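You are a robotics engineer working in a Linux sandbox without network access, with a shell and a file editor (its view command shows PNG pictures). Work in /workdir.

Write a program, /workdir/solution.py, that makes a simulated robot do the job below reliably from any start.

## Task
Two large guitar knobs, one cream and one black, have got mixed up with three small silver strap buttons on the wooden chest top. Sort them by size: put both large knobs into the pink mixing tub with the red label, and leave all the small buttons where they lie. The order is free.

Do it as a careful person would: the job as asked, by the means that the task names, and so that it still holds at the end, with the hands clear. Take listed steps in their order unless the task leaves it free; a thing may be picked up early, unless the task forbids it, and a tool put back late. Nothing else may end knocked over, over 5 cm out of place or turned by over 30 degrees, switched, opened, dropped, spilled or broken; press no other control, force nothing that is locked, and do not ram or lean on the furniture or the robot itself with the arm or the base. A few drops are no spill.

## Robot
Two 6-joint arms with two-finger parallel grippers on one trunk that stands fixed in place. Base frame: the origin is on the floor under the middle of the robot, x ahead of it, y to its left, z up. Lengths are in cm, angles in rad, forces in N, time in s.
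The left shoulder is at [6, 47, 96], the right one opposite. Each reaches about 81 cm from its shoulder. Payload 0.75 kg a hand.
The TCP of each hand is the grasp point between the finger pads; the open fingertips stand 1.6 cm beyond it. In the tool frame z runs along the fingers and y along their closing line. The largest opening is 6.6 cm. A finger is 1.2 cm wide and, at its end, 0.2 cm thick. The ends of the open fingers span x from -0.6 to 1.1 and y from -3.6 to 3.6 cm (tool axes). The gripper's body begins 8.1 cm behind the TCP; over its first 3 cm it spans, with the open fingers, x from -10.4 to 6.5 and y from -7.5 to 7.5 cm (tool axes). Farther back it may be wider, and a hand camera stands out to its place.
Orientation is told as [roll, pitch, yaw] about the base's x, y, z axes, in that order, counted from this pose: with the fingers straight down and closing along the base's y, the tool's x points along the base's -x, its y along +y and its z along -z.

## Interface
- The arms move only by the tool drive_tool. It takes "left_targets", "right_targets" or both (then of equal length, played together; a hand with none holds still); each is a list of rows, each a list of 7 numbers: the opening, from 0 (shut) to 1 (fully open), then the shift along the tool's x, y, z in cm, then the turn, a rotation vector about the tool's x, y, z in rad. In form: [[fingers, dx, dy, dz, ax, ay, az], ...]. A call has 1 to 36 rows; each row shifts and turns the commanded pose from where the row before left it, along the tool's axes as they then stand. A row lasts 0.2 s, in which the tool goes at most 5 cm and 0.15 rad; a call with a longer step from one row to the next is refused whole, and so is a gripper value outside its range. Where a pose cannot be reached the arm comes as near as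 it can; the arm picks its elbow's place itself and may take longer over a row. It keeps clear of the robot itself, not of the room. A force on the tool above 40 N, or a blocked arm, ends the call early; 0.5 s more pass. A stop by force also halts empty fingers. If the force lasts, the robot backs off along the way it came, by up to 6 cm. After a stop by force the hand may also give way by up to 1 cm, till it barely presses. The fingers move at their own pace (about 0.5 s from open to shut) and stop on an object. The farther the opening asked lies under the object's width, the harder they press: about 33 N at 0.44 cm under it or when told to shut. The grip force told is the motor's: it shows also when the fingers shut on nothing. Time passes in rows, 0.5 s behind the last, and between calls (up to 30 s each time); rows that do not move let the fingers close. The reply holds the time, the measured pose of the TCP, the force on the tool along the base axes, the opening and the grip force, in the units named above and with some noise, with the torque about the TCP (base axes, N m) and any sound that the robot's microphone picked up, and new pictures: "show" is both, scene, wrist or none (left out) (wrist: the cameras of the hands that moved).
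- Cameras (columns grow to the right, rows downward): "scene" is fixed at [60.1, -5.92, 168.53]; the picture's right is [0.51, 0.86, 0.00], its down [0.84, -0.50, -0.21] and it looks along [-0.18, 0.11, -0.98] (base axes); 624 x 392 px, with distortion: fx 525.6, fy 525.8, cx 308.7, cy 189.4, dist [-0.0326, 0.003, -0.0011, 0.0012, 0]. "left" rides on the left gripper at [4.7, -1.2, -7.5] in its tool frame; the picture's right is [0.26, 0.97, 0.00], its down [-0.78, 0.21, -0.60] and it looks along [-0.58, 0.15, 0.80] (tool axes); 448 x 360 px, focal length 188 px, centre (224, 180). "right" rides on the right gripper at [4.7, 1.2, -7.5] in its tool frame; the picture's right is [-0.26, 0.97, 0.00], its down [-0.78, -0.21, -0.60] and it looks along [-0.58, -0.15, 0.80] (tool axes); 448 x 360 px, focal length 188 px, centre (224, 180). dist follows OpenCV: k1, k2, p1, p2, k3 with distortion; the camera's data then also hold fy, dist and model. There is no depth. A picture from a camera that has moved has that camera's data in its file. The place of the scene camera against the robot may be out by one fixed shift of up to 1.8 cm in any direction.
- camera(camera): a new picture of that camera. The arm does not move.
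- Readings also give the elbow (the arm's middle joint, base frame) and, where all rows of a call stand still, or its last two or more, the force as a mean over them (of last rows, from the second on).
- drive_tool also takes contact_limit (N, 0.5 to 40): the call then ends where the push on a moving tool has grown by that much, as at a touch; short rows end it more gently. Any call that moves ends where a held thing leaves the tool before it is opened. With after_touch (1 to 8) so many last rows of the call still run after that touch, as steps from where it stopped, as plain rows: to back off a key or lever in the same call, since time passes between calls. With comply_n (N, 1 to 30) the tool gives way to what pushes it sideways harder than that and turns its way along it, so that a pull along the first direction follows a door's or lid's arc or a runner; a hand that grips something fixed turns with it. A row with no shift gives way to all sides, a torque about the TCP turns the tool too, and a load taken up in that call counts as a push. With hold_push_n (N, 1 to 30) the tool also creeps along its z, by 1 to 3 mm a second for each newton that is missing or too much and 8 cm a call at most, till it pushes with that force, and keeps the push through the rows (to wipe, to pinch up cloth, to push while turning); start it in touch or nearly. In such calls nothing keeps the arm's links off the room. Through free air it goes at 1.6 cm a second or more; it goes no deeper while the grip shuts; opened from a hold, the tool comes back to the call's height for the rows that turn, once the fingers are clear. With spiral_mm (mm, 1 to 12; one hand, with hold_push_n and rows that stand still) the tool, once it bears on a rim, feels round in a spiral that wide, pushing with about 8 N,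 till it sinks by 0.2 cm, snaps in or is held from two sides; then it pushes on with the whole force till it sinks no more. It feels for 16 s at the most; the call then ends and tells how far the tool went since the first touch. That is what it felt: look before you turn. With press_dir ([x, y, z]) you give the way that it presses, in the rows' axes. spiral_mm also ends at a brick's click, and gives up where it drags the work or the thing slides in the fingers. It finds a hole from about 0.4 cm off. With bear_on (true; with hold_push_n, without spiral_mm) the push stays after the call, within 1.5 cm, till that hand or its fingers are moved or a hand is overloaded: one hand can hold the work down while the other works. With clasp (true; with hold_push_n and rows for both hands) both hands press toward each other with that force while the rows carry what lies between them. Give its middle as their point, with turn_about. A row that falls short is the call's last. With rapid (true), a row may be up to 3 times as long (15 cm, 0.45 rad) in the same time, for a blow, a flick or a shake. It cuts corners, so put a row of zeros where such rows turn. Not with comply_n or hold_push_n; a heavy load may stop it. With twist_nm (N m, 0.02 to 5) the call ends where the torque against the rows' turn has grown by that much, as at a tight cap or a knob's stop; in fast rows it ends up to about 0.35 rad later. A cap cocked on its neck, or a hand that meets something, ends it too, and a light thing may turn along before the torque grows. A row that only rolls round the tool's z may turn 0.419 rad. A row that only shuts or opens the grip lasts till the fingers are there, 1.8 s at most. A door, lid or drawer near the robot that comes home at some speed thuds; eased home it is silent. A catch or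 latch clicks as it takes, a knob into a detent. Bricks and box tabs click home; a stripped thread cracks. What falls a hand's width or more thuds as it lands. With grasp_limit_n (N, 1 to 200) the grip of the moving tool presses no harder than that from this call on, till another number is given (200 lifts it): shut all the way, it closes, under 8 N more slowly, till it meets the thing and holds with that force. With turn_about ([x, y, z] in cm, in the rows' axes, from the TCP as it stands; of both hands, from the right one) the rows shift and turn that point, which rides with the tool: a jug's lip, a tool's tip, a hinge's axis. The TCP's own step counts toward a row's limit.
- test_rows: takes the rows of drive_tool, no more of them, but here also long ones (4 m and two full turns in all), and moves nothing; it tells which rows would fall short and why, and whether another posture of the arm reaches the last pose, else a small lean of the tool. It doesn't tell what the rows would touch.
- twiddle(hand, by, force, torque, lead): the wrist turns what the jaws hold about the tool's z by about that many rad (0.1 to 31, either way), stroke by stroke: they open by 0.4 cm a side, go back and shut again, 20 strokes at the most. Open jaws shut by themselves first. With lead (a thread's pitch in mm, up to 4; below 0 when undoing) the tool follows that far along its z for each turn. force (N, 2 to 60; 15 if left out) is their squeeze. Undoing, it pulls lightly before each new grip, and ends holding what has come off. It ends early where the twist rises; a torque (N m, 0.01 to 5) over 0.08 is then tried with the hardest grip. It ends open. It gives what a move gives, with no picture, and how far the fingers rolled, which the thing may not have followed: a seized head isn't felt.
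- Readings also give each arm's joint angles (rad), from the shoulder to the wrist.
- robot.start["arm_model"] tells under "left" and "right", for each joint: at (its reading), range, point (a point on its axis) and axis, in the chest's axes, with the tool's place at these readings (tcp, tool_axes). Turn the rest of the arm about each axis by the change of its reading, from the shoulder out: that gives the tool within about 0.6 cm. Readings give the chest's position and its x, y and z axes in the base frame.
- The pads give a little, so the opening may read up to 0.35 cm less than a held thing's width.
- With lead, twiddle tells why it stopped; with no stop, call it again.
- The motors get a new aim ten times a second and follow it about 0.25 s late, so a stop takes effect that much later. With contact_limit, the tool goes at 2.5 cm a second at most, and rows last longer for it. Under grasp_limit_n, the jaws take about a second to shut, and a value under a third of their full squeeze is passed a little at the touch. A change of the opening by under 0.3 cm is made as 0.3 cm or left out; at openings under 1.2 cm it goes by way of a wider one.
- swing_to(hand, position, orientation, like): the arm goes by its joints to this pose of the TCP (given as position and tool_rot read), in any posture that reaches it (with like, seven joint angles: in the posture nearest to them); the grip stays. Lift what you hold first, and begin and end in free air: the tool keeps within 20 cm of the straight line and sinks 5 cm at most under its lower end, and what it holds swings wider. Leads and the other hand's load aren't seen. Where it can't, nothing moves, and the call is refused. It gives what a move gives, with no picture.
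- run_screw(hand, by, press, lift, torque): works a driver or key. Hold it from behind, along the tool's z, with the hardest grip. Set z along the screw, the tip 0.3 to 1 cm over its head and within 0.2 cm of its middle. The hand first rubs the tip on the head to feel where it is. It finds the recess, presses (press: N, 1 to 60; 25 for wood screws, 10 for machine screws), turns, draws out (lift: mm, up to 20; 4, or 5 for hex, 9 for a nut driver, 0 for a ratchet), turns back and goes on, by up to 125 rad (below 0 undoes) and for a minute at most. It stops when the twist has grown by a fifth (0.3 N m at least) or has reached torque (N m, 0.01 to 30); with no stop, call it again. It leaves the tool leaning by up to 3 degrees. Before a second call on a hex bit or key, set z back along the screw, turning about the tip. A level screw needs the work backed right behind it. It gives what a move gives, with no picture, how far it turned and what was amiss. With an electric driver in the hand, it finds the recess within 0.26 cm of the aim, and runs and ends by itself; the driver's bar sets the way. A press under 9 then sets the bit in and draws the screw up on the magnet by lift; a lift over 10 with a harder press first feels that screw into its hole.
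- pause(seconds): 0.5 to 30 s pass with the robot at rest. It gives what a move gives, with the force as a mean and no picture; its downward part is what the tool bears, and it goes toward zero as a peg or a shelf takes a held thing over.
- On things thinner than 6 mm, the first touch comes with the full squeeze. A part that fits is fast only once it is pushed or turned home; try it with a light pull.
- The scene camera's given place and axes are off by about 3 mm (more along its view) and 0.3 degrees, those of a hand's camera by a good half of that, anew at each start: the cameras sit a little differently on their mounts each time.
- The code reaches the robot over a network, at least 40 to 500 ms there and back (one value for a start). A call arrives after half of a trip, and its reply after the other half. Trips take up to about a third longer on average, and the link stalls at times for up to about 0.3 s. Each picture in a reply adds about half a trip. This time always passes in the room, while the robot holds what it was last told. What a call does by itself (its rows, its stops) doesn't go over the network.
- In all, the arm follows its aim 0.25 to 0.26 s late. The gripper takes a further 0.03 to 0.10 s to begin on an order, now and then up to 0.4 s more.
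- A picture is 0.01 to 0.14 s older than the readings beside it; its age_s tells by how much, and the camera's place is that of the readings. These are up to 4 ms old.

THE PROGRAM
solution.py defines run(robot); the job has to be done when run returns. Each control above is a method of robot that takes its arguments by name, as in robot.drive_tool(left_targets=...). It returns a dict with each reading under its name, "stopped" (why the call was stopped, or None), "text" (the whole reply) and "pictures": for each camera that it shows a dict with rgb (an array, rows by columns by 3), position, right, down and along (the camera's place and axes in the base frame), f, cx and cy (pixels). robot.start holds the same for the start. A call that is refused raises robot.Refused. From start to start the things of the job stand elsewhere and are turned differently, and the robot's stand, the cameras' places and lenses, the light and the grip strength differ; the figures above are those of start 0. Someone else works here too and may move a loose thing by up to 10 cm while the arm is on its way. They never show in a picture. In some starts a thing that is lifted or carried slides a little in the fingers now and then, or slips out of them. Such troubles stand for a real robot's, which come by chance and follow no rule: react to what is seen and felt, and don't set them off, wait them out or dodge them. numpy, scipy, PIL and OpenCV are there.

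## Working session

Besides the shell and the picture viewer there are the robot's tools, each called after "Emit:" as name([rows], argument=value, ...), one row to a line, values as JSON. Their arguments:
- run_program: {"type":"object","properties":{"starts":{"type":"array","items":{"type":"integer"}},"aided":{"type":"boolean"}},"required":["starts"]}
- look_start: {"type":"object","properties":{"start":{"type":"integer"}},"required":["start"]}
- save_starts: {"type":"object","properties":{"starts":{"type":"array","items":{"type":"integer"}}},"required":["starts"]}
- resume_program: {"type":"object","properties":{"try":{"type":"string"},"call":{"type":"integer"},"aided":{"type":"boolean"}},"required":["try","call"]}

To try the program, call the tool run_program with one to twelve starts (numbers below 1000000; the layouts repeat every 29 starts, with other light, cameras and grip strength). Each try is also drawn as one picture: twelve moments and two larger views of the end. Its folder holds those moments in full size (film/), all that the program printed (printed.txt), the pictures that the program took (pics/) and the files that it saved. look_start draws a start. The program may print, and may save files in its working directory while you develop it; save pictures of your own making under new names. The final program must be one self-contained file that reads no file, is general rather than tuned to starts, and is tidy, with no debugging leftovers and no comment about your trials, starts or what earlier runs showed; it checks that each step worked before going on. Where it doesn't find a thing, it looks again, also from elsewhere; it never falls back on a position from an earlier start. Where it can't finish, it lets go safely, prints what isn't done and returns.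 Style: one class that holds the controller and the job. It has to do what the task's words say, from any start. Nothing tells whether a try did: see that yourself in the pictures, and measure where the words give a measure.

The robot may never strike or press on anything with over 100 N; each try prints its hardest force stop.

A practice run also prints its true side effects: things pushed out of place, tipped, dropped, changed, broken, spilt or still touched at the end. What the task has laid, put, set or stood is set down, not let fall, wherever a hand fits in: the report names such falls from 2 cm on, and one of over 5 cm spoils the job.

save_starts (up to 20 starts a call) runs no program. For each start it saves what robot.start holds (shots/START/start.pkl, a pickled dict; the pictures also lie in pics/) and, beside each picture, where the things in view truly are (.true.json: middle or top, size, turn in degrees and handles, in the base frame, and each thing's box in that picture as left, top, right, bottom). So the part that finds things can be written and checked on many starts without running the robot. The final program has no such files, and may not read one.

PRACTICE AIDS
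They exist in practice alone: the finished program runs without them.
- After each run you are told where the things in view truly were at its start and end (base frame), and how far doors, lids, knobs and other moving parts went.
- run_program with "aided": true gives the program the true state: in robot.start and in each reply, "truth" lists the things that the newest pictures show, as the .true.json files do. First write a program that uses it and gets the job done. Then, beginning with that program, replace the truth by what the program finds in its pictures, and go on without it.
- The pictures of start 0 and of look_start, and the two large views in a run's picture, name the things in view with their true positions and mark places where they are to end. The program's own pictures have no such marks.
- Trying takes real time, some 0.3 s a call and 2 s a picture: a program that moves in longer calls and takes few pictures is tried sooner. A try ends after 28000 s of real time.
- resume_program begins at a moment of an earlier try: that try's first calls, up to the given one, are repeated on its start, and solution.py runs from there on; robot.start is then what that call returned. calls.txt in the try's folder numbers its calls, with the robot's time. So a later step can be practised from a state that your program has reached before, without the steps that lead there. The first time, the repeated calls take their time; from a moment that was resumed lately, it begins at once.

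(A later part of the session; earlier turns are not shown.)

```bash
cd /workdir; ls; ls dev; wc -l dev/prog.py; cat dev/mk.sh; cat dev/tail.py; sed -n 1,420p dev/prog.py
```

```text
data
dev
pics
runs
shots
solution.py
start0
a.png
base.py
cover.pkl
cstat.py
ex.py
exp1.py
exp2.py
exp3.py
geo.py
gmap.py
jumps.py
kin.py
lg.py
m0.png
m1.png
m2.png
mk.sh
mkdata.py
ml.png
mont.py
mr.png
p1.py
pics.py
prog.py
prog_v1.py
show.py
t_clip.py
t_cover.py
t_crop.py
t_dbg.py
t_file.py
t_hand.py
t_near.py
t_pan.py
t_plan.py
t_scene.py
t_stat.py
t_tmp.py
t_tub.py
tab.py
tab2.py
tail.py
1007 dev/prog.py
cat /workdir/dev/prog.py /workdir/dev/tail.py > /workdir/solution.py; python3 -c "import ast;ast.parse(open('/workdir/solution.py').read())"


# ---- development wrapper
import pickle as _pk, sys as _sys, traceback as _tb
class _Proxy:
    def __init__(s, r):
        s._r = r; s.start = r.start; s.Refused = r.Refused; s.log = [('start', 'start', {}, dict(r.start))]
    def __getattr__(s, n):
        f = getattr(s._r, n)
        def g(**k):
            fr = _sys._getframe(1); names = []
            while fr and fr.f_code.co_name != 'run':
                names.append(fr.f_code.co_name); fr = fr.f_back
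            r = f(**k)
            s.log.append(('/'.join(names[::-1]), n, k, dict(r)))
            return r
        return g
_run = run
def run(robot):
    p = _Proxy(robot)
    try:
        _run(p)
    except Exception:
        _tb.print_exc(file=_sys.stdout)
    _pk.dump(p.log, open('log.pkl', 'wb'))
"""Put the two large guitar knobs into the pink tub and leave the strap buttons alone.

The scene camera maps the chest top; each hand then homes in with its own camera, since
the arm's readings are too rough for so small a thing. A knob that the hand at the tub
can't reach is first set down between the arms by the other hand.
Lengths are in cm, angles in rad. A hand's "tip" is the point between its fingertips,
and its "axes" are the tool's x, y and z as the columns of a matrix.
"""
from types import SimpleNamespace

import cv2
import numpy as np
from scipy import ndimage
from scipy.spatial.transform import Rotation

HANDS = ("left", "right")
KNOBS = ("cream", "black")
UP = np.array([0.0, 0.0, 1.0])

# The things of the job.
TOP = 75.0
TOP_MIDDLE, TOP_HALF = (52.0, 5.0), (30.0, 45.0)   # the stretch in front of the robot that is mapped
KNOB_RADIUS, KNOB_MIDDLE = 1.3, 0.45               # the latter is the height of its outline's centre
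TUB_HEIGHT, TUB_MOUTH, TUB_FOOT = 11.5, 4.8, 3.6
RIM = TOP + TUB_HEIGHT
LOW_HEIGHT, PAD_HEIGHT, TALL_HEIGHT = 1.5, 3.0, 20.0

# The arm.
SHOULDER = {"left": np.array([6.0, 47.0, 96.0]), "right": np.array([6.0, -47.0, 96.0])}
UPPER_ARM, FOREARM, WRIST_TO_TIP = 30.6, 30.0, 21.6
WRIST_AXES = np.array([[0.0, 0.0, 1.0], [0.0, 1.0, 0.0], [-1.0, 0.0, 0.0]])
LONGEST_REACH = 59.0   # shoulder to wrist; a straighter elbow makes the force reading useless
LOWEST_UPPER_ARM = 0.17   # its least slope, where the shoulder joint ends
LIFT_LAG = 3.0         # how far the soft joints trail an upward move

# The hand, in tool axes.
FINGERS_DOWN = np.diag([-1.0, 1.0, -1.0])
TIP_BEYOND_TCP = 1.6
FULL_OPENING = 6.6
# Sections of a finger: z from the tip, half width, inner and outer face from the pad.
FINGER = np.array([[0.0, 0.55, 0.0, 0.2], [-1.6, 0.95, 0.15, 0.8], [-3.6, 1.55, 0.35, 1.8],
                   [-5.6, 2.3, 0.55, 2.6], [-7.3, 2.9, 0.7, 2.8], [-9.0, 2.0, 0.7, 2.8]])
# Boxes of the hand's body, from the tip: rail, hand camera, camera block, wrist.
BODY = [((-1.8, 1.8), (-7.7, 7.7), (-12.3, -8.9)), ((4.2, 6.3), (-2.3, 2.3), (-10.7, -8.6)),
        ((-10.6, -6.2), (-2.3, 2.3), (-15.0, -10.4)), ((-3.5, 3.5), (-3.0, 3.0), (-23.0, -12.3))]

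LEANS, TILTS = np.radians(np.arange(-48, 39, 2.5)), np.radians([-10, -5, 0, 5, 10])
APPROACH_OPENING = 4.5
RELEASE_OPENING = 3.0
CLOSING_FORCE = 10.0   # enough to drag the fingertips over the top
GRIP_FORCE = 5.0       # the knob tapers, and a hard squeeze drives it out of the fingers
TOUCH_FORCE = 3.5      # keeps the fingertips on the top, so that they don't ride up the knob
SKIRT_WIDTH = 2.1      # a narrower grip has missed the knob's skirt
CRUISE = RIM + 3.5
NEAR_VIEWS, WIDE_VIEWS = [(0, 0), (2, 9)], [(0, -14), (-15, 0), (0, 22), (-8, 36), (-12, -25)]
ROUNDS = 24


# ---------------------------------------------------------------- seeing

def project(picture, points):
    """Pixel places of points in the base frame."""
    offset = np.asarray(points, float) - picture["position"]
    depth = np.maximum(offset @ picture["along"], 0.05)
    x, y = offset @ picture["right"] / depth, offset @ picture["down"] / depth
    if picture.get("dist") is not None:
        k1, k2, p1, p2, k3 = picture["dist"]
        r2 = np.minimum(x * x + y * y, 1.0)
        gain = 1 + r2 * (k1 + r2 * (k2 + r2 * k3))
        x, y = (x * gain + 2 * p1 * x * y + p2 * (r2 + 2 * x * x),
                y * gain + 2 * p2 * x * y + p1 * (r2 + 2 * y * y))
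    return np.stack([picture["cx"] + picture["f"] * x,
                     picture["cy"] + picture.get("fy", picture["f"]) * y], -1)


def apart(a, b):
    """The level distance between two places."""
    return np.linalg.norm(a[:2] - b[:2])


def at_height(eye, point, height):
    """Where the line of sight through the point meets that height."""
    return eye + (point - eye) * (height - eye[2]) / (point[2] - eye[2])


def past_fingers(picture, tip, axes, opening):
    """The mask of the pixels of a hand's picture that its fingers leave free."""
    free = np.ones(picture["rgb"].shape[:2], np.uint8)
    for finger in finger_sections(opening):
        pixels = np.clip(project(picture, tip + finger @ axes.T), -2000, 2000).astype(np.int32)
        for near, far in zip(pixels, pixels[1:]):
            cv2.fillConvexPoly(free, cv2.convexHull(np.r_[near, far]), 0)
    return cv2.erode(free, np.ones((7, 7), np.uint8))


def top_view(picture, centre, half, cell, height):
    """The picture as a map of a level plane, in colour measures that shadows hardly change.

    light: log brightness; warm: red against blue; green: green against both, which is
    about zero for wood, a little above for the cream knob and far below for the tub.
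    Where there is glare, the red is cut off and the colour can't be trusted.
    """
    half = np.broadcast_to(half, 2)
    lines = [centre[i] + np.arange(-half[i], half[i], cell) for i in (0, 1)]
    xy = np.stack(np.meshgrid(*lines, indexing="ij"), -1)
    pixels = project(picture, np.dstack([xy, np.full(xy.shape[:2], height)])).astype(np.float32)
    rgb = cv2.GaussianBlur(np.asarray(picture["rgb"], np.float32), (0, 0), 0.7)
    free = picture.get("free", np.ones(rgb.shape[:2], np.uint8))
    red, green, blue = np.moveaxis(np.log(6 + cv2.remap(
        rgb, pixels, None, cv2.INTER_LINEAR, borderMode=cv2.BORDER_REPLICATE)), -1, 0)
    return SimpleNamespace(
        xy=xy, cell=cell, height=height, eye=np.asarray(picture["position"], float),
        seen=cv2.remap(free, pixels, None, cv2.INTER_NEAREST) > 0, glare=red > np.log(6 + 251),
        light=(red + green + blue) / 3, warm=red - blue, green=green - 0.56 * red - 0.44 * blue)


def annulus(view, inner, outer):
    """A ring-shaped kernel on the view's grid."""
    n = int(round(outer / view.cell))
    radii = np.hypot(*np.mgrid[-n:n + 1, -n:n + 1])
    return (radii >= inner / view.cell) & (radii <= n + 0.3)


def disc(view, radius):
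    return annulus(view, 0.0, radius).astype(np.uint8)


def grown(view, mask, radius):
    return cv2.dilate(mask.astype(np.uint8), disc(view, radius)) > 0


def opened(view, mask, radius):
    """The parts of the mask in which a disc of that radius fits."""
    return cv2.morphologyEx(mask.astype(np.uint8), cv2.MORPH_OPEN, disc(view, radius)) > 0


def mapped(view, values, xy):
    """The view's values at those places."""
    cells = np.moveaxis((xy - view.xy[0, 0]) / view.cell, -1, 0)
    return ndimage.map_coordinates(values, cells, order=0, mode="nearest")


def away_from(view, places):
    """The mask of the cells that lie more than a knob's width from all the places."""
    mask = np.ones_like(view.seen)
    for place in places:
        mask &= distance_to(view, place) > 2 * KNOB_RADIUS
    return mask


def patch_areas(view, mask):
    """For each cell, the area of the connected patch of the mask that it belongs to."""
    labels, _ = ndimage.label(mask)
    return np.bincount(labels.ravel())[labels] * view.cell ** 2 * mask


def distance_to(view, point):
    return np.linalg.norm(view.xy - point[:2], axis=-1)


def masked_mean(values, mask, kernel):
    """Means of the masked values under the kernel, and the share of it that they fill."""
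    kernel = kernel.astype(np.float32) / kernel.sum()
    total, share = (cv2.filter2D(a.astype(np.float32), -1, kernel, borderType=cv2.BORDER_CONSTANT)
                    for a in (values * mask, mask))
    return total / np.maximum(share, 1e-3), share


def hulls(mask):
    """The mask with each of its patches filled out to its convex hull."""
    filled = np.zeros(mask.shape, np.uint8)
    for outline in cv2.findContours(mask.astype(np.uint8), cv2.RETR_EXTERNAL, cv2.CHAIN_APPROX_SIMPLE)[0]:
        cv2.fillConvexPoly(filled, cv2.convexHull(outline), 1)
    return filled > 0


def against_wood(view):
    """The colour measures less those of the wood in the view, with the tint of glare taken out."""
    wood = view.seen & ~view.glare & (abs(view.green) < 0.08) & (view.warm > 0.15)
    if wood.sum() < 50:
        wood = np.ones_like(wood)
    wood &= view.light >= np.percentile(view.light[wood], 30)
    light, warm, green = (a - np.median(a[wood]) for a in (view.light, view.warm, view.green))
    sheen = opened(view, view.glare & (abs(green) < 0.115), 0.9)
    return light, warm, green - sheen * masked_mean(green, sheen, disc(view, 2.5))[0]


def find_knob(view, kind, where):
    """The knob's place, if it lies where the mask allows, else None.

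    A knob is a round patch of its size that differs from what lies round it on all sides:
    the cream one is greener, the black one darker and less warm. Deep shade is dark and a
    little green as well, but it is warmer than the lit wood.
    """
    light, warm, green = against_wood(view)
    dark = (light + 1.5 * warm < -0.8) & (warm < -0.05) & ~view.glare
    if kind == "cream":
        measure = green - 0.14 * np.clip(warm - 0.05, 0.0, 0.35) * (light < -0.2)
        least, plain = 0.03, view.seen & ~dark & (measure < 0.04)
        unlike, size = (abs(green) > 0.115) | (light + 1.5 * warm < -1.2), 1.5
    else:
        measure = np.minimum(-light - 2.5 * np.maximum(warm, -0.25), -1.6 * light).clip(-0.2)
        least, plain = 0.9, view.seen & ~dark
        unlike, size = (abs(green) > 0.1) | (dark & (measure > 0.85)), 12.0
    unlike = patch_areas(view, opened(view, view.seen & unlike, 0.2)) > size
    ground = view.seen & ~grown(view, unlike, 0.3)

    inside, share = masked_mean(measure, ground, disc(view, 0.9))
    ring = annulus(view, 1.65, 2.35)
    n = len(ring) // 2
    sector = np.floor(np.arctan2(*np.mgrid[-n:n + 1, -n:n + 1]) / (np.pi / 4)) % 8
    means, shares = np.array([masked_mean(measure, plain, ring & (sector == k))
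                              for k in range(8)]).swapaxes(0, 1)
    around = np.sort(np.where(shares > 0.5, means, -np.inf), axis=0)
    usable = where & (share > 0.7) & np.isfinite(around[-4]) & (masked_mean(plain, view.seen, ring)[0] > 0.7)
    score = np.where(usable, inside - np.maximum(around[-2], 0.0), 0.0)

    smooth, _ = masked_mean(measure, ground, disc(view, 0.2))
    for _ in range(4):
        peak = np.unravel_index(score.argmax(), score.shape)
        if score[peak] < least:
            break
        gap = distance_to(view, view.xy[peak])
        patch = ground & (gap < 2.6) & (smooth > inside[peak] - score[peak] / 2)
        areas = patch_areas(view, opened(view, ndimage.binary_fill_holes(patch), 0.2))
        cells = view.xy[hulls(areas == areas.max())]
        if 2.6 < len(cells) * view.cell ** 2 < 9.0 and np.linalg.norm(cells - cells.mean(0), axis=1).max() < 2.0:
            DEBUG.append((kind, len(cells) * view.cell ** 2, score[peak]))
            return np.append(cells.mean(0), view.height)
        score[gap < 2.0] = 0.0
    return None


def find_knob_near(picture, kind, place):
    """The knob's place in a hand's picture and how far aside from the given place it shows.

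    The picture is laid out square to the line of sight, so that the knob keeps its size.
    """
    eye = np.asarray(picture["position"], float)
    turn = Rotation.align_vectors([UP], [eye - place])[0]
    square = dict(picture, position=place + turn.apply(eye - place),
                  **{name: turn.apply(picture[name]) for name in ("right", "down", "along")})
    view = top_view(square, place, 7.5, 0.1, place[2])
    found = find_knob(view, kind, distance_to(view, place) < 5.0)
    if found is None:
        return None, np.inf
    return at_height(eye, place + turn.inv().apply(found - place), place[2]), apart(found, place)


def pink_cells(view):
    return view.seen & (view.green < -0.13) & (view.green + 0.56 * view.warm < 0.08) & (view.warm < 0.9)


def find_tub(view):
    """The middle of the tub's mouth and its seeming radius, from the circle round its pink inside."""
    pink = ndimage.binary_fill_holes(opened(view, pink_cells(view), 0.3))
    pink = patch_areas(view, pink) > 6
    edge = pink & ~ndimage.binary_erosion(pink, border_value=1) & ~grown(view, ~view.seen, 0.2)
    points = view.xy[edge]
    if len(points) * view.cell < 8:
        return None

    everywhere = np.ones_like(edge)
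    ring = annulus(view, TUB_MOUTH - 0.5, TUB_MOUTH + 0.5)
    votes, _ = masked_mean(masked_mean(edge, everywhere, disc(view, 0.3))[0], everywhere, ring)
    filled, _ = masked_mean(pink, view.seen, disc(view, TUB_MOUTH - 0.6))
    centre = view.xy[np.unravel_index((votes * filled).argmax(), votes.shape)]
    radius = TUB_MOUTH
    for band in (1.0, 0.6, 0.4, 0.25, 0.25):
        arc = points[abs(np.linalg.norm(points - centre, axis=1) - radius) < band]
        if len(arc) * view.cell < 8:
            return None
        fit = np.linalg.lstsq(np.c_[2 * arc, np.ones(len(arc))], (arc ** 2).sum(1), rcond=None)[0]
        centre, radius = fit[:2], np.sqrt(fit[2] + fit[:2] @ fit[:2])
    bearings = np.unique(np.floor(np.degrees(np.arctan2(*(arc - centre).T)) / 10))
    within = view.seen & (distance_to(view, centre) < radius - 0.4)
    if abs(radius / TUB_MOUTH - 1) > 0.2 or len(bearings) < 14 or pink[within].mean() < 0.7:
        return None
    # The circle's size tells how far off the mouth really is.
    return view.eye + (np.append(centre, view.height) - view.eye) * TUB_MOUTH / radius


def tub_in_scene(picture):
    """The middle of the tub's mouth as the scene camera sees it, else None."""
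    view = top_view(picture, TOP_MIDDLE, TOP_HALF, 0.2, RIM)
    mouth = find_tub(view)
    return None if mouth is None else at_height(view.eye, mouth, RIM)


def knobs_in_tub(picture, mouth):
    """Which knobs show inside the tub's mouth: patches that aren't pink, light or dark."""
    view = top_view(picture, mouth, 12.0, 0.1, mouth[2] - TUB_HEIGHT + 1.0)
    scale = (view.eye[2] - view.height) / (view.eye[2] - mouth[2])
    within = distance_to(view, at_height(view.eye, mouth, view.height)) < (TUB_MOUTH - 0.6) * scale
    within &= view.seen & (distance_to(view, mouth) < TUB_FOOT + 1.0)
    pink = within & pink_cells(view)
    if not pink.any():
        return set()
    other = within & (ndimage.gaussian_filter(view.green, 1.0) > 0.45 * np.median(view.green[pink]))
    darker = view.light < np.percentile(view.light[pink], 25) - 0.1
    return {kind for kind, patch in (("cream", other & ~darker), ("black", other & darker))
            if patch_areas(view, opened(view, patch, 0.4)).max() > 1.5}


def tub_radius(z):
    return np.interp(z, [TOP, RIM], [TUB_FOOT, TUB_MOUTH])


def map_top(picture, ruled_out):
    """The tub, the knobs and what a hand has to keep clear of, from the scene camera.

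    ruled_out: for each kind of knob, the places at which it needn't be sought.
    """
    view = top_view(picture, TOP_MIDDLE, TOP_HALF, 0.2, TOP + KNOB_MIDDLE)
    light, warm, green = against_wood(view)
    dark = (light + 1.5 * warm < -0.9) | ((warm < -0.2) & (light < -0.25))
    foreign = view.seen & (dark | (abs(green) > 0.085))
    # Things have sharp outlines; the sheen on the wood and most shadows are soft.
    sharp = sum(ndimage.gaussian_gradient_magnitude(a, 1.0) for a in (light, warm)) > 0.075
    areas = patch_areas(view, opened(view, view.seen & ~foreign & ~sharp, 0.6))
    bare = areas == areas.max()
    top = whole = hulls(bare)
    amid_wood = masked_mean(areas > 10, view.seen, annulus(view, 2.2, 3.2))[0] > 0.35

    tub = tub_in_scene(picture)
    if tub is not None:
        for z in np.linspace(TOP, RIM, 7):
            middle = at_height(view.eye, np.append(tub[:2], z), view.height)
            scale = (view.eye[2] - view.height) / (view.eye[2] - z)
            beside = distance_to(view, middle) > (tub_radius(z) + 0.8) * scale
            top, foreign = top & beside, foreign & beside

    large = patch_areas(view, opened(view, top & foreign, 0.6)) > 14
    cloth = hulls(patch_areas(view, large & (green > 0.085) & (warm < 0.35)) > 14)
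    blue = grown(view, patch_areas(view, large & (view.warm < -0.35)) > 8, 1.5)
    radio = foreign & dark & ~blue & (view.xy[..., 0] > TOP_MIDDLE[0])
    radio &= grown(view, patch_areas(view, radio & large) > 8, 8.0)
    tall = grown(view, opened(view, radio, 1.0), 1.5)
    knobs = {kind: find_knob(view, kind, top & amid_wood & away_from(view, ruled_out[kind])) for kind in KNOBS}
    return SimpleNamespace(
        view=view, tub=tub, knobs={kind: place for kind, place in knobs.items() if place is not None},
        whole=whole, bare=bare, pads=large & ~cloth, tall=tall,
        low=opened(view, top & ~bare & (foreign | grown(view, sharp, 0.2)), 0.6))


# ---------------------------------------------------------------- planning

def arm_angles(hand, tip, axes):
    """The distance from shoulder to wrist, and the five angles that give the hand its axes:
    the forearm's heading and slope, and the wrist's three joints."""
    arm = tip - WRIST_TO_TIP * axes[..., 2] - SHOULDER[hand]
    reach = np.linalg.norm(arm, axis=-1)
    at_wrist = np.arccos(np.clip((reach ** 2 + FOREARM ** 2 - UPPER_ARM ** 2) / (2 * reach * FOREARM), -1, 1))
    forearm = np.stack([np.arctan2(arm[..., 1], arm[..., 0]), at_wrist - np.arcsin(arm[..., 2] / reach)], -1)
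    wrist = Rotation.from_euler("ZY", forearm).inv() * Rotation.from_matrix(axes @ WRIST_AXES.T)
    return reach, np.concatenate([forearm, wrist.as_euler("XYX")], -1)


def axes_from(angles):
    """The hand's axes at the five angles of arm_angles."""
    turn = Rotation.from_euler("ZY", angles[..., :2]) * Rotation.from_euler("XYX", angles[..., 2:])
    return turn.as_matrix() @ WRIST_AXES


def path_through(hand, poses, step):
    """Tips and axes on straight lines through the poses; the wrist turns within its range."""
    knots = [np.r_[tip, arm_angles(hand, tip, axes)[1]] for tip, axes in poses]
    path = [knots[0]]
    for first, last in zip(knots, knots[1:]):
        count = max(np.linalg.norm((last - first)[:3]) / step, abs(last - first)[3:].sum() / 0.14)
        path += list(np.linspace(first, last, int(count) + 2)[1:])
    path = np.array(path)
    return path[:, :3], axes_from(path[:, 3:])


def outward(hand, place):
    """The level direction from the hand's shoulder to the place."""
    line = (place - SHOULDER[hand]) * [1, 1, 0]
    return line / np.linalg.norm(line, axis=-1, keepdims=True)


def drawn_back(tip, axes, rise):
    """The tip drawn back along the fingers until it is that much higher."""
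    return tip + rise * axes[..., 2] / axes[..., 2:, 2]


def finger_sections(opening):
    """The corners of each finger's sections, from the tip: finger, section, corner, xyz."""
    return np.array([[[[x * half, side * (opening / 2 + face), z] for x in (-1, 1) for face in faces]
                      for z, half, *faces in FINGER] for side in (-1, 1)])


def hand_outline(opening):
    """Points on the outer edges of the fingers and on the leading faces of the hand's body."""
    z = np.arange(0.0, -9.0, -0.8)
    half, outer = (np.interp(-z, -FINGER[:, 0], FINGER[:, i]) for i in (1, 3))
    points = [np.c_[x * half, side * (opening / 2 + outer), z] for x in (-1, 1) for side in (-1, 1)]
    for xs, ys, zs in BODY:
        face = np.meshgrid(*(np.linspace(*span, int(np.ptp(span) / 2.5) + 2) for span in (xs, ys)), zs[1])
        points += [np.stack(face, -1).reshape(-1, 3), np.stack(np.meshgrid(xs, ys, zs[0]), -1).reshape(-1, 3)]
    return np.vstack(points)


def obstacles(top, target=None, shift=(0.0, 0.0)):
    """What a hand must miss, leaving out the knob that it is after.

    shift: how far from the map's places the hand's own camera sees things.
    """
    view, low = top.view, top.low.copy()
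    for kind, place in top.knobs.items():
        if kind == target:
            low &= distance_to(view, place) > KNOB_RADIUS + 1.0
        else:
            low |= distance_to(view, place) < KNOB_RADIUS + 0.2
    fields = [(TOP + height, ndimage.distance_transform_edt(~mask) * view.cell) for mask, height in
              ((low, LOW_HEIGHT), (top.pads, PAD_HEIGHT), (top.tall, TALL_HEIGHT)) if mask.any()]
    return SimpleNamespace(view=view, shift=shift, fields=fields, tub=top.tub[:2] + shift)


def clearance(room, tips, axes, opening):
```

```bash
cd /workdir; sed -n 420,1000p dev/prog.py
```

```text
def clearance(room, tips, axes, opening):
    """For each pose, the least gap between the hand and the things on the top.

    Parts far from the tip count as nearer than they are, since the hand's lean is unsure.
    """
    outline = hand_outline(opening)
    points = np.reshape(tips, (-1, 1, 3)) + outline @ axes.swapaxes(-1, -2)
    xy, z = points[..., :2], points[..., 2]
    gaps = np.hypot(np.linalg.norm(xy - room.tub, axis=-1) - tub_radius(z), np.maximum(z - RIM, 0))
    for height, field in room.fields:
        gaps = np.minimum(gaps, np.hypot(mapped(room.view, field, xy - room.shift), np.maximum(z - height, 0)))
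    gaps = np.where(outline[:, 2] < -8, np.minimum(gaps, z - TOP), gaps)
    return (gaps + 0.06 * outline[:, 2]).min(1)


def attitudes(hand, place, leans, tilts):
    """Ways to hold the hand at a place: their axes, leans and sideways tilts.

    At a lean above zero the hand's camera is on the upper side of the fingers, where it
    looks almost straight down on what they reach for.
    """
    line = outward(hand, place)
    yaws = np.arctan2(line[1], line[0]) + np.radians(np.arange(0, 360, 6))
    yaw, lean, tilt = (a.ravel() for a in np.meshgrid(yaws, leans, tilts))
    return Rotation.from_euler("ZYX", np.c_[yaw, lean, tilt]).as_matrix() @ FINGERS_DOWN, lean, tilt


def strain(hand, tips, axes, roll):
    """How awkward the poses are for the arm, whose wrist stands at that roll; inf if it can't."""
    reach, angles = arm_angles(hand, tips, axes)
    twist, bend, last = angles[:, 2:].T
    upper_arm = 2 * np.arccos(np.minimum(reach / (UPPER_ARM + FOREARM), 1)) - angles[:, 1]
    possible = ((reach <= LONGEST_REACH) & (upper_arm > LOWEST_UPPER_ARM) & (abs(twist) < 1.3)
                & (bend > 0.35) & (bend < 1.75) & (abs(last) < 2.85))
    cost = 0.25 * np.maximum(reach - 55.5, 0) ** 2 + 0.3 * twist ** 2 + 0.05 * abs(last - roll)
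    return np.where(possible, cost, np.inf)


def crowding(gap):
    """What so small a gap to the things on the top costs; inf if the hand would hit them."""
    return np.where(gap > -0.1, 8 * np.maximum(1.3 - gap, 0) ** 2 + 0.1 * np.maximum(3.0 - gap, 0), np.inf)


def cheapest(cost, count):
    """The indices of at most so many of the lowest finite costs."""
    return np.argsort(cost)[:min(count, np.isfinite(cost).sum())]


def plan_landing(room, hand, place, roll, leans=LEANS, tilts=TILTS, tried=()):
    """The best way to bring the open fingers down on the top at that place, else None.

    The hand comes in along its fingers and goes the last bit straight down. Axes like
    those already tried are avoided, so that a new try sees and grips the knob otherwise.
    """
    axes, lean, tilt = attitudes(hand, place, leans, tilts)
    low = np.append(place[:2], TOP + 0.2) + np.zeros((len(axes), 1))
    tips = [low] + [drawn_back(low + 2.0 * UP, axes, rise) for rise in (0.0, 4.0, 8.0, CRUISE - TOP - 2.0)]
    cost = np.maximum(strain(hand, tips[0], axes, roll), strain(hand, tips[-1], axes, roll))
    cost += ((lean - 0.35) / 0.4) ** 2 + (tilt / 0.12) ** 2
    for earlier in tried:
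        cost += 0.6 * np.exp(-((axes - earlier) ** 2).sum((1, 2)) / 0.2)
    best = cheapest(cost, 3000)
    gap = clearance(room, low[best], axes[best], APPROACH_OPENING)
    keep = cheapest(cost[best] + crowding(gap), 150)
    if not len(keep):
        return None
    best = best[keep]
    gap = np.min([clearance(room, tip[best], axes[best], APPROACH_OPENING) for tip in tips[:-1]], axis=0)
    cost = cost[best] + crowding(gap)
    choice = best[cost.argmin()]
    if not np.isfinite(cost.min()):
        return None
    return SimpleNamespace(axes=axes[choice], lean=lean[choice], tilt=tilt[choice], cost=cost.min())


def plan_drop(room, hand, roll):
    """The best way to hold a knob deep inside the tub's mouth, else None.

    The plan's "inside" and "above" lead from the middle of the mouth to the tip.
    """
    mouth = np.append(room.tub, RIM)
    line = outward(hand, mouth)
    axes, lean, tilt = attitudes(hand, mouth, np.radians(np.arange(5, 62, 3)), TILTS[::2])
    plans = []
    for depth in np.arange(0.0, 4.1, 0.5):
        for back in (-1.0, 0.0, 1.5):
            inside = drawn_back(-0.2 * depth * UP - back * line, axes, -0.8 * depth)
            above = (CRUISE - RIM) * UP - (0.7 + max(back, 0.0)) * line
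            cost = np.maximum(*(strain(hand, mouth + offset, axes, roll) for offset in (inside, above)))
            cost += ((lean - 0.3) / 0.6) ** 2 + (tilt / 0.3) ** 2 + 4.0 - depth + 0.2 * abs(back)
            best = cheapest(cost, 40)
            gaps = clearance(room, mouth + inside[best], axes[best], RELEASE_OPENING)
            plans += [SimpleNamespace(axes=axes[i], inside=inside[i], above=above,
                                      cost=cost[i] + 8 * max(1.0 - gap, 0) ** 2)
                      for i, gap in zip(best, gaps) if gap > 0.5]
    return min(plans, key=lambda plan: plan.cost, default=None)


def plan_view(hand, target, roll):
    """A pose above all things in which the hand points at the target, else None."""
    axes, lean, _ = attitudes(hand, target, np.radians(np.arange(16, 45, 4)), [0.0])
    tips = drawn_back(target, axes, TOP + TALL_HEIGHT + 1.0 - target[2])
    best = cheapest(strain(hand, tips, axes, roll) + ((lean - 0.55) / 0.2) ** 2, 1)
    return (tips[best[0]], axes[best[0]]) if len(best) else None


def free_spots(top, kind):
    """Bare places between the arms and far from the edge to set that knob on, the best first."""
    view = top.view
    free = top.bare.copy()
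    for other, place in top.knobs.items():
        free[distance_to(view, place) < KNOB_RADIUS + 1.0] = other == kind
    space, inland = (ndimage.distance_transform_edt(np.pad(mask, 1))[1:-1, 1:-1] * view.cell
                     for mask in (free, top.whole))
    stretch = np.maximum(*(distance_to(view, SHOULDER[hand]) for hand in HANDS))
    cost = (0.08 * np.maximum(stretch - 62, 0) ** 2 + np.maximum(7 - space, 0) ** 2 / 4
            + 0.25 * np.maximum(14 - inland, 0) + 0.4 * np.maximum(15 - distance_to(view, top.tub), 0)
            + 0.05 * distance_to(view, top.knobs[kind]))
    cost[space < 3.5] = np.inf
    spots = []
    while len(spots) < 5 and np.isfinite(cost.min()):
        spots.append(np.append(view.xy[np.unravel_index(cost.argmin(), cost.shape)], TOP))
        cost[distance_to(view, spots[-1]) < 3.5] = np.inf
    return spots


# ---------------------------------------------------------------- the job

class KnobSorter:
    """Drives the two arms through the job. A step that goes wrong raises RuntimeError."""

    def __init__(self, robot):
        self.robot = robot
        self.reading = robot.start
        self.opening = dict.fromkeys(HANDS, FULL_OPENING)
        self.rising = dict.fromkeys(HANDS, False)
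        self.top = None        # the newest map of the chest top
        self.hidden = {}       # kind: the place of a knob that only a hand's camera has found
        self.sightings = {}    # (hand, kind): a knob's place on the map, and where that hand saw it
        self.tried = {(hand, kind): [] for hand in HANDS for kind in KNOBS}   # the axes of each try
        self.doubted = {kind: [] for kind in KNOBS}     # places at which a hand didn't see the knob
        self.ruled_out = {kind: [] for kind in KNOBS}   # places that aren't worth another try
        self.taken = None      # the kind of the knob last picked up, and the hand's pose at that
        self.released = set()  # the knobs that have been let go of inside the tub
        self.stowed = set()    # the knobs that are known to be in the tub

    # Readings and pictures.

    def pose(self, hand):
        axes = Rotation.from_euler("xyz", self.reading[f"{hand}_tool_rot"]).as_matrix() @ FINGERS_DOWN
        return self.reading[f"{hand}_position"] + TIP_BEYOND_TCP * axes[:, 2], axes

    def tip(self, hand):
        return self.pose(hand)[0]

    def roll(self, hand):
        return arm_angles(hand, *self.pose(hand))[1][-1]

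    def width(self, hand):
        return self.reading[f"{hand}_gripper_width"]

    def holds(self, hand):
        return self.opening[hand] == 0 and 0.9 < self.width(hand) < 3.2

    def check_hold(self, hand):
        if not self.holds(hand):
            raise RuntimeError(f"the knob isn't in the {hand} hand")

    def picture(self, camera):
        return dict(self.robot.camera(camera=camera)["pictures"][camera])

    def look(self, hand):
        """A picture from the hand at rest, with its fingers masked."""
        self.reading = self.robot.pause(seconds=0.5)
        picture = self.picture(hand)
        picture["free"] = past_fingers(picture, *self.pose(hand), self.width(hand))
        return picture

    # Moves.

    def drive(self, hand, steps, **options):
        """Play rows of shifts and turns with the hand's present opening."""
        grip = self.opening[hand] / FULL_OPENING
        options.setdefault("grasp_limit_n", GRIP_FORCE)
        rows = [[float(value) for value in (grip, *step)] for step in steps]
        for first in range(0, len(rows), 36):
            self.reading = self.robot.drive_tool(**{f"{hand}_targets": rows[first:first + 36]}, **options)
            if self.reading["stopped"]:
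                raise RuntimeError(self.reading["stopped"])

    def follow(self, hand, poses, step=3.0):
        """Go through the poses on straight lines, reckoned from where the hand has really got to."""
        tips, axes = path_through(hand, [self.pose(hand), *poses], step)
        if abs(tips[-1, 2] - tips[0, 2]) > 1.0:
            self.rising[hand] = tips[-1, 2] > tips[0, 2]
        shifts = np.einsum("nji,nj->ni", axes[:-1], np.diff(tips - TIP_BEYOND_TCP * axes[:, :, 2], axis=0))
        turns = Rotation.from_matrix(axes[:-1].swapaxes(1, 2) @ axes[1:]).as_rotvec()
        self.drive(hand, np.c_[shifts, turns])

    def move(self, hand, tip, axes=None, step=3.0):
        self.follow(hand, [(tip, self.pose(hand)[1] if axes is None else axes)], step)

    def reach(self, hand, tip, axes=None, within=0.6, step=3.0):
        """Move again and again until the soft joints have brought the tip to the place."""
        for _ in range(4):
            miss = tip - self.tip(hand)
            self.move(hand, tip - miss[2] * UP * (0 < miss[2] < 0.8), axes, step=step)
            miss = tip - self.tip(hand)
            if np.linalg.norm(miss[:2]) < within and abs(miss[2]) < 0.5 + within:
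                return
        if np.linalg.norm(miss) > within + 1.5:
            raise RuntimeError(f"the {hand} hand doesn't get to {tip.round(1)}")

    def lift(self, hand, height, step=3.0):
        """Draw the hand back along its fingers until the tip is at about that height or more."""
        for _ in range(4):
            tip, axes = self.pose(hand)
            if tip[2] > height - 0.8:
                return
            lag = 0.3 if self.rising[hand] else LIFT_LAG
            self.move(hand, drawn_back(tip, axes, height - tip[2]) + lag * UP, step=step)

    def bear_down(self, hand, rows, **options):
        """For so many rows, let the hand sink straight down until it bears lightly on something."""
        down = self.pose(hand)[1].T @ -UP
        self.rising[hand] = False
        self.drive(hand, np.zeros((rows, 6)), hold_push_n=TOUCH_FORCE, press_dir=down.tolist(), **options)

    def touch_down(self, hand):
        """Lower the hand until it rests on the top."""
        self.bear_down(hand, 12)
        for _ in range(4):
            height = self.tip(hand)[2]
            self.bear_down(hand, 5)
            if abs(self.tip(hand)[2] - height) < 0.1 and height < TOP + 1.4:
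                return
        raise RuntimeError(f"the {hand} hand doesn't come to rest on the top")

    def open_fingers(self, hand, opening):
        self.opening[hand] = opening
        self.drive(hand, np.zeros((2, 6)))
        if self.width(hand) < opening - 0.5:
            raise RuntimeError(f"the {hand} hand doesn't open")

    def leave_top(self, hand):
        """Ease the push on the top, open the fingers and draw them back."""
        self.move(hand, self.tip(hand) + 0.8 * UP)
        self.open_fingers(hand, APPROACH_OPENING)
        self.lift(hand, self.tip(hand)[2] + 2.4, step=1.5)

    def park(self, hand):
        """Take the hand out of the scene camera's way."""
        tip = np.array([37.0, 0.9 * SHOULDER[hand][1], 103.0])
        if np.linalg.norm(self.tip(hand) - tip) < 5.0:
            return
        self.lift(hand, CRUISE)
        line = outward(hand, tip)
        leaning = Rotation.from_euler("ZY", [np.arctan2(line[1], line[0]), -0.5]).as_matrix() @ FINGERS_DOWN
        angles = arm_angles(hand, tip, leaning)[1]
        angles[-1] = np.clip(self.roll(hand), -2.7, 2.7)
        self.reach(hand, tip, axes_from(angles), within=3.0, step=4.0)

    # Picking up and setting down.

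    def expected(self, hand, kind):
        """Where that hand will find the knob: where it saw it before, unless the map has changed."""
        on_map = self.top.knobs[kind]
        before, seen = self.sightings.get((hand, kind), (on_map, on_map))
        return seen if apart(before, on_map) < 0.7 else on_map

    def sight_knob(self, hand, kind, place, within, needed=True):
        """The knob's place by the hand's camera; it has to be about where it was taken to be."""
        seen, aside = find_knob_near(self.look(hand), kind, place)
        if seen is None and not needed:
            return place
        on_map = self.top.knobs[kind]
        if seen is None:
            self.sightings.pop((hand, kind), None)
            self.hidden.pop(kind, None)
            self.doubted[kind].append(on_map)
            if sum(apart(on_map, other) < 1.0 for other in self.doubted[kind]) >= 3:
                self.ruled_out[kind].append(on_map)
            raise RuntimeError(f"the {hand} hand doesn't see the {kind} knob")
        self.sightings[hand, kind] = on_map, np.append(seen[:2], TOP + KNOB_MIDDLE)
        if aside > within:
            raise RuntimeError(f"the {kind} knob isn't where it was")
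        return seen

    def check_tub(self):
        """Make sure that the tub hasn't been moved into the hand's way."""
        tub = tub_in_scene(self.picture("scene"))
        if tub is not None and apart(tub, self.top.tub) > 1.5:
            raise RuntimeError("the tub isn't where it was")

    def approach(self, hand, kind, axes):
        """Come down to just above the knob in stages, with a new look at each; gives its place."""
        place = self.expected(hand, kind)
        self.opening[hand] = APPROACH_OPENING
        self.reach(hand, drawn_back(place + 2.0 * UP, axes, CRUISE - TOP - 1.5), axes, within=1.0)
        place = self.sight_knob(hand, kind, place, 3.0, needed=False)
        self.check_tub()
        self.reach(hand, drawn_back(place + 2.0 * UP, axes, 5.0), axes)
        place = self.sight_knob(hand, kind, place, 2.5)
        self.check_tub()
        if arm_angles(hand, place, self.pose(hand)[1])[0] > LONGEST_REACH + 0.5:
            raise RuntimeError(f"the {kind} knob lies farther off than the map shows")
        self.reach(hand, drawn_back(place + 2.0 * UP, axes, 0.7), within=0.5, step=1.5)
        return self.sight_knob(hand, kind, place, 1.5)

    def pick(self, hand, kind, axes):
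        """Set the fingertips on the top on both sides of the knob, and take it by its skirt."""
        aim = place = self.approach(hand, kind, axes)
        for tries_left in (3, 2, 1, 0):
            self.reach(hand, np.append(aim[:2], min(self.tip(hand)[2], TOP + 2.5)), within=0.25)
            start = self.tip(hand)
            self.touch_down(hand)
            tip, axes = self.pose(hand)
            # Now that the fingers rest on the top, the knob's height in the picture is known.
            table = tip[2] - FINGER[0, 1] * abs(axes[2, 0]) - APPROACH_OPENING / 2 * abs(axes[2, 1])
            place = self.sight_knob(hand, kind, np.append(place[:2], table + KNOB_MIDDLE), 2.0)
            # The knob belongs between the middle of the fingertips and their lowest corners.
            miss = (place - tip + 0.45 * axes[2, 0] * axes[:, 0]) * [1, 1, 0]
            along, across = abs(miss @ axes[:, :2])
            print(f'  z{tip[2]-TOP:.1f} {(miss @ axes[:, :2]).round(2)}', end='')
            if along < (0.22 if tries_left > 1 else 0.4) and across < 0.7:
                self.taken = SimpleNamespace(kind=kind, tip=tip, axes=axes)
                self.opening[hand] = 0.0
                self.bear_down(hand, 8, grasp_limit_n=CLOSING_FORCE)
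                print(f' w{self.width(hand)}')
                if self.holds(hand) and (self.width(hand) > SKIRT_WIDTH or tries_left < 2):
                    self.hidden.pop(kind, None)
                    self.lift(hand, TOP + 3.5, step=1.5)
                    return self.check_hold(hand)
            self.leave_top(hand)
            if np.linalg.norm(self.sight_knob(hand, kind, place, 3.0) - place) > 0.6:
                aim = place = self.sightings[hand, kind][1]
            else:
                aim = start + miss
        raise RuntimeError(f"the {hand} hand doesn't get its fingers round the {kind} knob")

    def carry(self, hand, poses):
        """Take the knob through the poses, by way of a greater height if something is in the way."""
        tips, axes = path_through(hand, [self.pose(hand), *poses], 1.5)
        if clearance(obstacles(self.top, self.taken.kind), tips[1:], axes[1:], RELEASE_OPENING).min() < 1.5:
            self.lift(hand, CRUISE)
            poses = [(drawn_back(tip, axes, max(CRUISE - tip[2], 0.0)), axes) for tip, axes in poses]
        self.follow(hand, poses, step=2.5)
        self.check_hold(hand)

    def set_down(self, hand):
        """Stand the held knob on a bare place that both hands reach, or else where it was."""
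        _, lean, tilt = Rotation.from_matrix(self.taken.axes @ FINGERS_DOWN).as_euler("ZYX")
        room, other = obstacles(self.top, self.taken.kind), HANDS[hand == "left"]
        options = [(np.inf, np.append(self.taken.tip[:2], TOP), self.taken.axes)]
        for rank, spot in enumerate(free_spots(self.top, self.taken.kind)):
            plan = plan_landing(room, hand, spot, self.roll(hand), lean + np.radians([-3, 0, 3]), [tilt])
            retake = plan and plan_landing(room, other, spot, self.roll(other))
            if plan:
                options.append((plan.cost + 0.3 * rank + (retake.cost if retake else 50.0), spot, plan.axes))
            if retake and retake.cost < 0.5:
                break
        _, spot, axes = min(options, key=lambda option: option[0])
        self.carry(hand, [(drawn_back(spot + 2.5 * UP, axes, 2.0), axes)])
        self.reach(hand, spot + 2.5 * UP, within=1.0, step=2.0)
        self.touch_down(hand)
        self.leave_top(hand)

    # The tub.

    def sight_tub(self, hand, mouth):
        return find_tub(top_view(self.look(hand), mouth, 18.0, 0.15, mouth[2]))

    def regain_tub(self, hand, mouth):
        """Look for a tub that is gone from under the hand, drawing the hand back if need be."""
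        for _ in range(2):
            seen = tub_in_scene(self.picture("scene"))
            if seen is not None:
                return seen
            self.reach(hand, self.tip(hand) - 8.0 * outward(hand, mouth), within=1.5)
            seen = self.sight_tub(hand, mouth)
            if seen is not None:
                return seen
        raise RuntimeError("the tub isn't to be seen")

    def enter_tub(self, hand, plan, mouth):
        """Go down into the mouth for as long as each look finds the tub where the last one did.

        Gives whether the hand is inside, and where the tub was last seen, if it was.
        """
        stops = [np.append(plan.inside[:2], 1.5), plan.inside, None]
        for stop, within in zip(stops, (3.0, 1.2, 0.9)):
            seen = self.sight_tub(hand, mouth)
            self.check_hold(hand)
            if seen is None or apart(seen, mouth) > within:
                return False, seen
            mouth = seen
            if stop is not None:
                self.reach(hand, mouth + stop, within=0.35, step=1.5)
        return True, mouth

    def put_in_tub(self, hand, plan):
        """Lower the knob into the tub's mouth as far as the fingers go, and let go of it there."""
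        mouth = self.top.tub
        # Over the near side of the rim: a knob that slips out there can be picked up again.
        side = (self.tip(hand) - mouth) * [1, 1, 0] / apart(self.tip(hand), mouth) - outward(hand, mouth)
        before = mouth + plan.above + 10.0 * side / max(np.linalg.norm(side), 0.1)
        self.carry(hand, [(before, plan.axes), (mouth + plan.above + 0.5 * UP, plan.axes)])
        for _ in range(4):
            inside, seen = self.enter_tub(hand, plan, mouth)
            if inside:
                self.open_fingers(hand, max(self.width(hand) + 0.7, RELEASE_OPENING))
                self.released.add(self.taken.kind)
                self.lift(hand, CRUISE)
                self.stowed |= self.inspect_tub(hand, plan, seen, {self.taken.kind})
                return
            self.lift(hand, CRUISE)
            mouth = self.regain_tub(hand, mouth) if seen is None else seen
            self.top.tub = np.append(mouth[:2], RIM)
            plan = plan_drop(obstacles(self.top, self.taken.kind), hand, self.roll(hand))
            if plan is None:
                raise RuntimeError(f"the tub is out of the {hand} hand's reach")
            self.reach(hand, self.top.tub + plan.above + 0.5 * UP, plan.axes, within=1.0)
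        raise RuntimeError("the tub doesn't stay in its place")

    def inspect_tub(self, hand, plan, mouth, kinds):
        """Which of those knobs show in the tub; a second look is from higher up, with less shade."""
        self.opening[hand] = FULL_OPENING
        inside = set()
        for height in (1.0, 7.0):
            self.reach(hand, mouth + plan.above + height * UP, plan.axes, within=1.5)
            picture = self.look(hand)
            seen = find_tub(top_view(picture, mouth, 18.0, 0.15, mouth[2]))
            if seen is not None:
                inside |= knobs_in_tub(picture, seen) & kinds
            if inside == kinds:
                break
        return inside

    # Looking for things.

    def views(self, around, offsets):
        """Pictures from each hand of the places that lie so far from the given one."""
        for hand in HANDS:
            self.opening[hand] = FULL_OPENING
            for offset in offsets:
                target = np.append(np.add(around[:2], offset), TOP)
                pose = plan_view(hand, target, self.roll(hand))
                if pose is not None:
                    self.reach(hand, *pose, within=2.0, step=4.0)
                    yield target, self.look(hand)
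            self.park(hand)

    def search_tub(self):
        for target, picture in self.views(TOP_MIDDLE, NEAR_VIEWS + WIDE_VIEWS):
            mouth = find_tub(top_view(picture, target, 30.0, 0.2, RIM))
            if mouth is not None:
                return np.append(mouth[:2], RIM)
        raise RuntimeError("the tub isn't to be seen")

    def search_top(self, kinds, offsets):
        """Look over the top with the hands; True if one of those knobs turns up there."""
        top = self.top
        for target, picture in self.views(top.tub, offsets):
            # The tub tells how the hand's picture lies against the map.
            tub = find_tub(top_view(picture, top.tub, 12.0, 0.15, RIM))
            shift = np.zeros(3) if tub is None else (top.tub - tub) * [1, 1, 0]
            view = top_view(dict(picture, position=picture["position"] + shift),
                            target, 20.0, 0.15, TOP + KNOB_MIDDLE)
            where = mapped(top.view, top.whole & ~top.tall, view.xy) & (distance_to(view, top.tub) > TUB_FOOT)
            for kind in sorted(kinds):
                place = find_knob(view, kind, where & away_from(view, self.ruled_out[kind]))
                if place is not None:
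                    stretch = max((TUB_FOOT + KNOB_RADIUS) / apart(place, top.tub) - 1, 0.0)
                    self.hidden[kind] = place + stretch * (place - top.tub) * [1, 1, 0]
                    print('  found', self.hidden)
                    return True
        return False

    def search_knobs(self, kinds):
        """Look for knobs that the map doesn't show: behind the tub, inside it and farther off."""
        if self.search_top(kinds, NEAR_VIEWS):
            return
        inside = self.released | knobs_in_tub(self.picture("scene"), self.top.tub)
        drops = self.drops()
        if drops and kinds - inside:
            hand = min(drops, key=lambda hand: drops[hand].cost)
            inside |= self.inspect_tub(hand, drops[hand], self.top.tub, kinds - inside)
            self.park(hand)
        self.stowed |= inside & kinds
        if kinds - inside and not self.search_top(kinds - inside, WIDE_VIEWS):
            raise RuntimeError(f"no camera sees the {' or the '.join(sorted(kinds - inside))} knob")

    # The whole job.

    def survey(self):
        """Map the top with both hands out of the way."""
        for hand in HANDS:
            self.park(hand)
        picture = self.picture("scene")
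        self.top = map_top(picture, self.ruled_out)
        if self.top.tub is None:
            self.top.tub = self.search_tub()
            for hand in HANDS:
                self.park(hand)
        else:
            self.stowed |= self.released & knobs_in_tub(picture, self.top.tub)
        self.top.knobs = {kind: place for kind, place in {**self.hidden, **self.top.knobs}.items()
                          if kind not in self.stowed}

    def drops(self):
        """The hands that reach into the tub, with their plans for it."""
        plans = {hand: plan_drop(obstacles(self.top), hand, self.roll(hand)) for hand in HANDS}
        return {hand: plan for hand, plan in plans.items() if plan is not None}

    def move_knob(self):
        """Take the easiest knob to the tub, or to where the other hand can take it on."""
        drops, options = self.drops(), []
        if not drops:
            raise RuntimeError("neither hand reaches into the tub")
        for kind, on_map in self.top.knobs.items():
            for hand in HANDS:
                place, tried = self.expected(hand, kind), self.tried[hand, kind]
                room = obstacles(self.top, kind, (place - on_map)[:2])
                plan = plan_landing(room, hand, place, self.roll(hand), tried=tried)
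                for filler, drop in drops.items() if plan else ():
                    cost = plan.cost + drop.cost + 2.5 * (filler != hand) + 0.3 * len(tried)
                    options.append((cost, hand, kind, plan, filler))
        if not options:
            for kind, on_map in self.top.knobs.items():
                self.ruled_out[kind].append(on_map)
            self.hidden.clear()
            raise RuntimeError(f"neither hand reaches the {' or the '.join(self.top.knobs)} knob")
        _, hand, kind, plan, filler = min(options, key=lambda option: option[0])
        self.tried[hand, kind].append(plan.axes)
        print(hand[0], kind, filler == hand, np.degrees([plan.lean, plan.tilt]).round(), round(plan.cost, 1), end='')
        self.pick(hand, kind, plan.axes)
        self.released.discard(kind)
        if filler == hand:
            self.put_in_tub(hand, plan_drop(obstacles(self.top, kind), hand, self.roll(hand)) or drops[hand])
        else:
            self.set_down(hand)

    def let_go(self):
        """Set down whatever is still held, and stop squeezing with fingers that hold nothing."""
        for hand in HANDS:
            if self.holds(hand):
                self.set_down(hand)
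            elif self.opening[hand] == 0:
                self.opening[hand] = min(max(self.width(hand), RELEASE_OPENING), FULL_OPENING)

    def attempt(self, step):
        """Run a step; if it goes wrong, say why. Gives whether it went well."""
        try:
            step()
        except (RuntimeError, self.robot.Refused) as trouble:
            print(f"Setback: {trouble}")
            return False
        return True

    def next_step(self):
        self.let_go()
        self.survey()
        if self.top.knobs:
            self.move_knob()
        elif len(self.stowed) < len(KNOBS):
            self.search_knobs(set(KNOBS) - self.stowed)

    def withdraw(self):
        self.let_go()
        for hand in HANDS:
            self.park(hand)

    def sort(self):
        for _ in range(ROUNDS):
            self.attempt(self.next_step)
            if len(self.stowed) == len(KNOBS):
                break
        for _ in range(3):
            if self.attempt(self.withdraw):
                break
        for kind in KNOBS:
```

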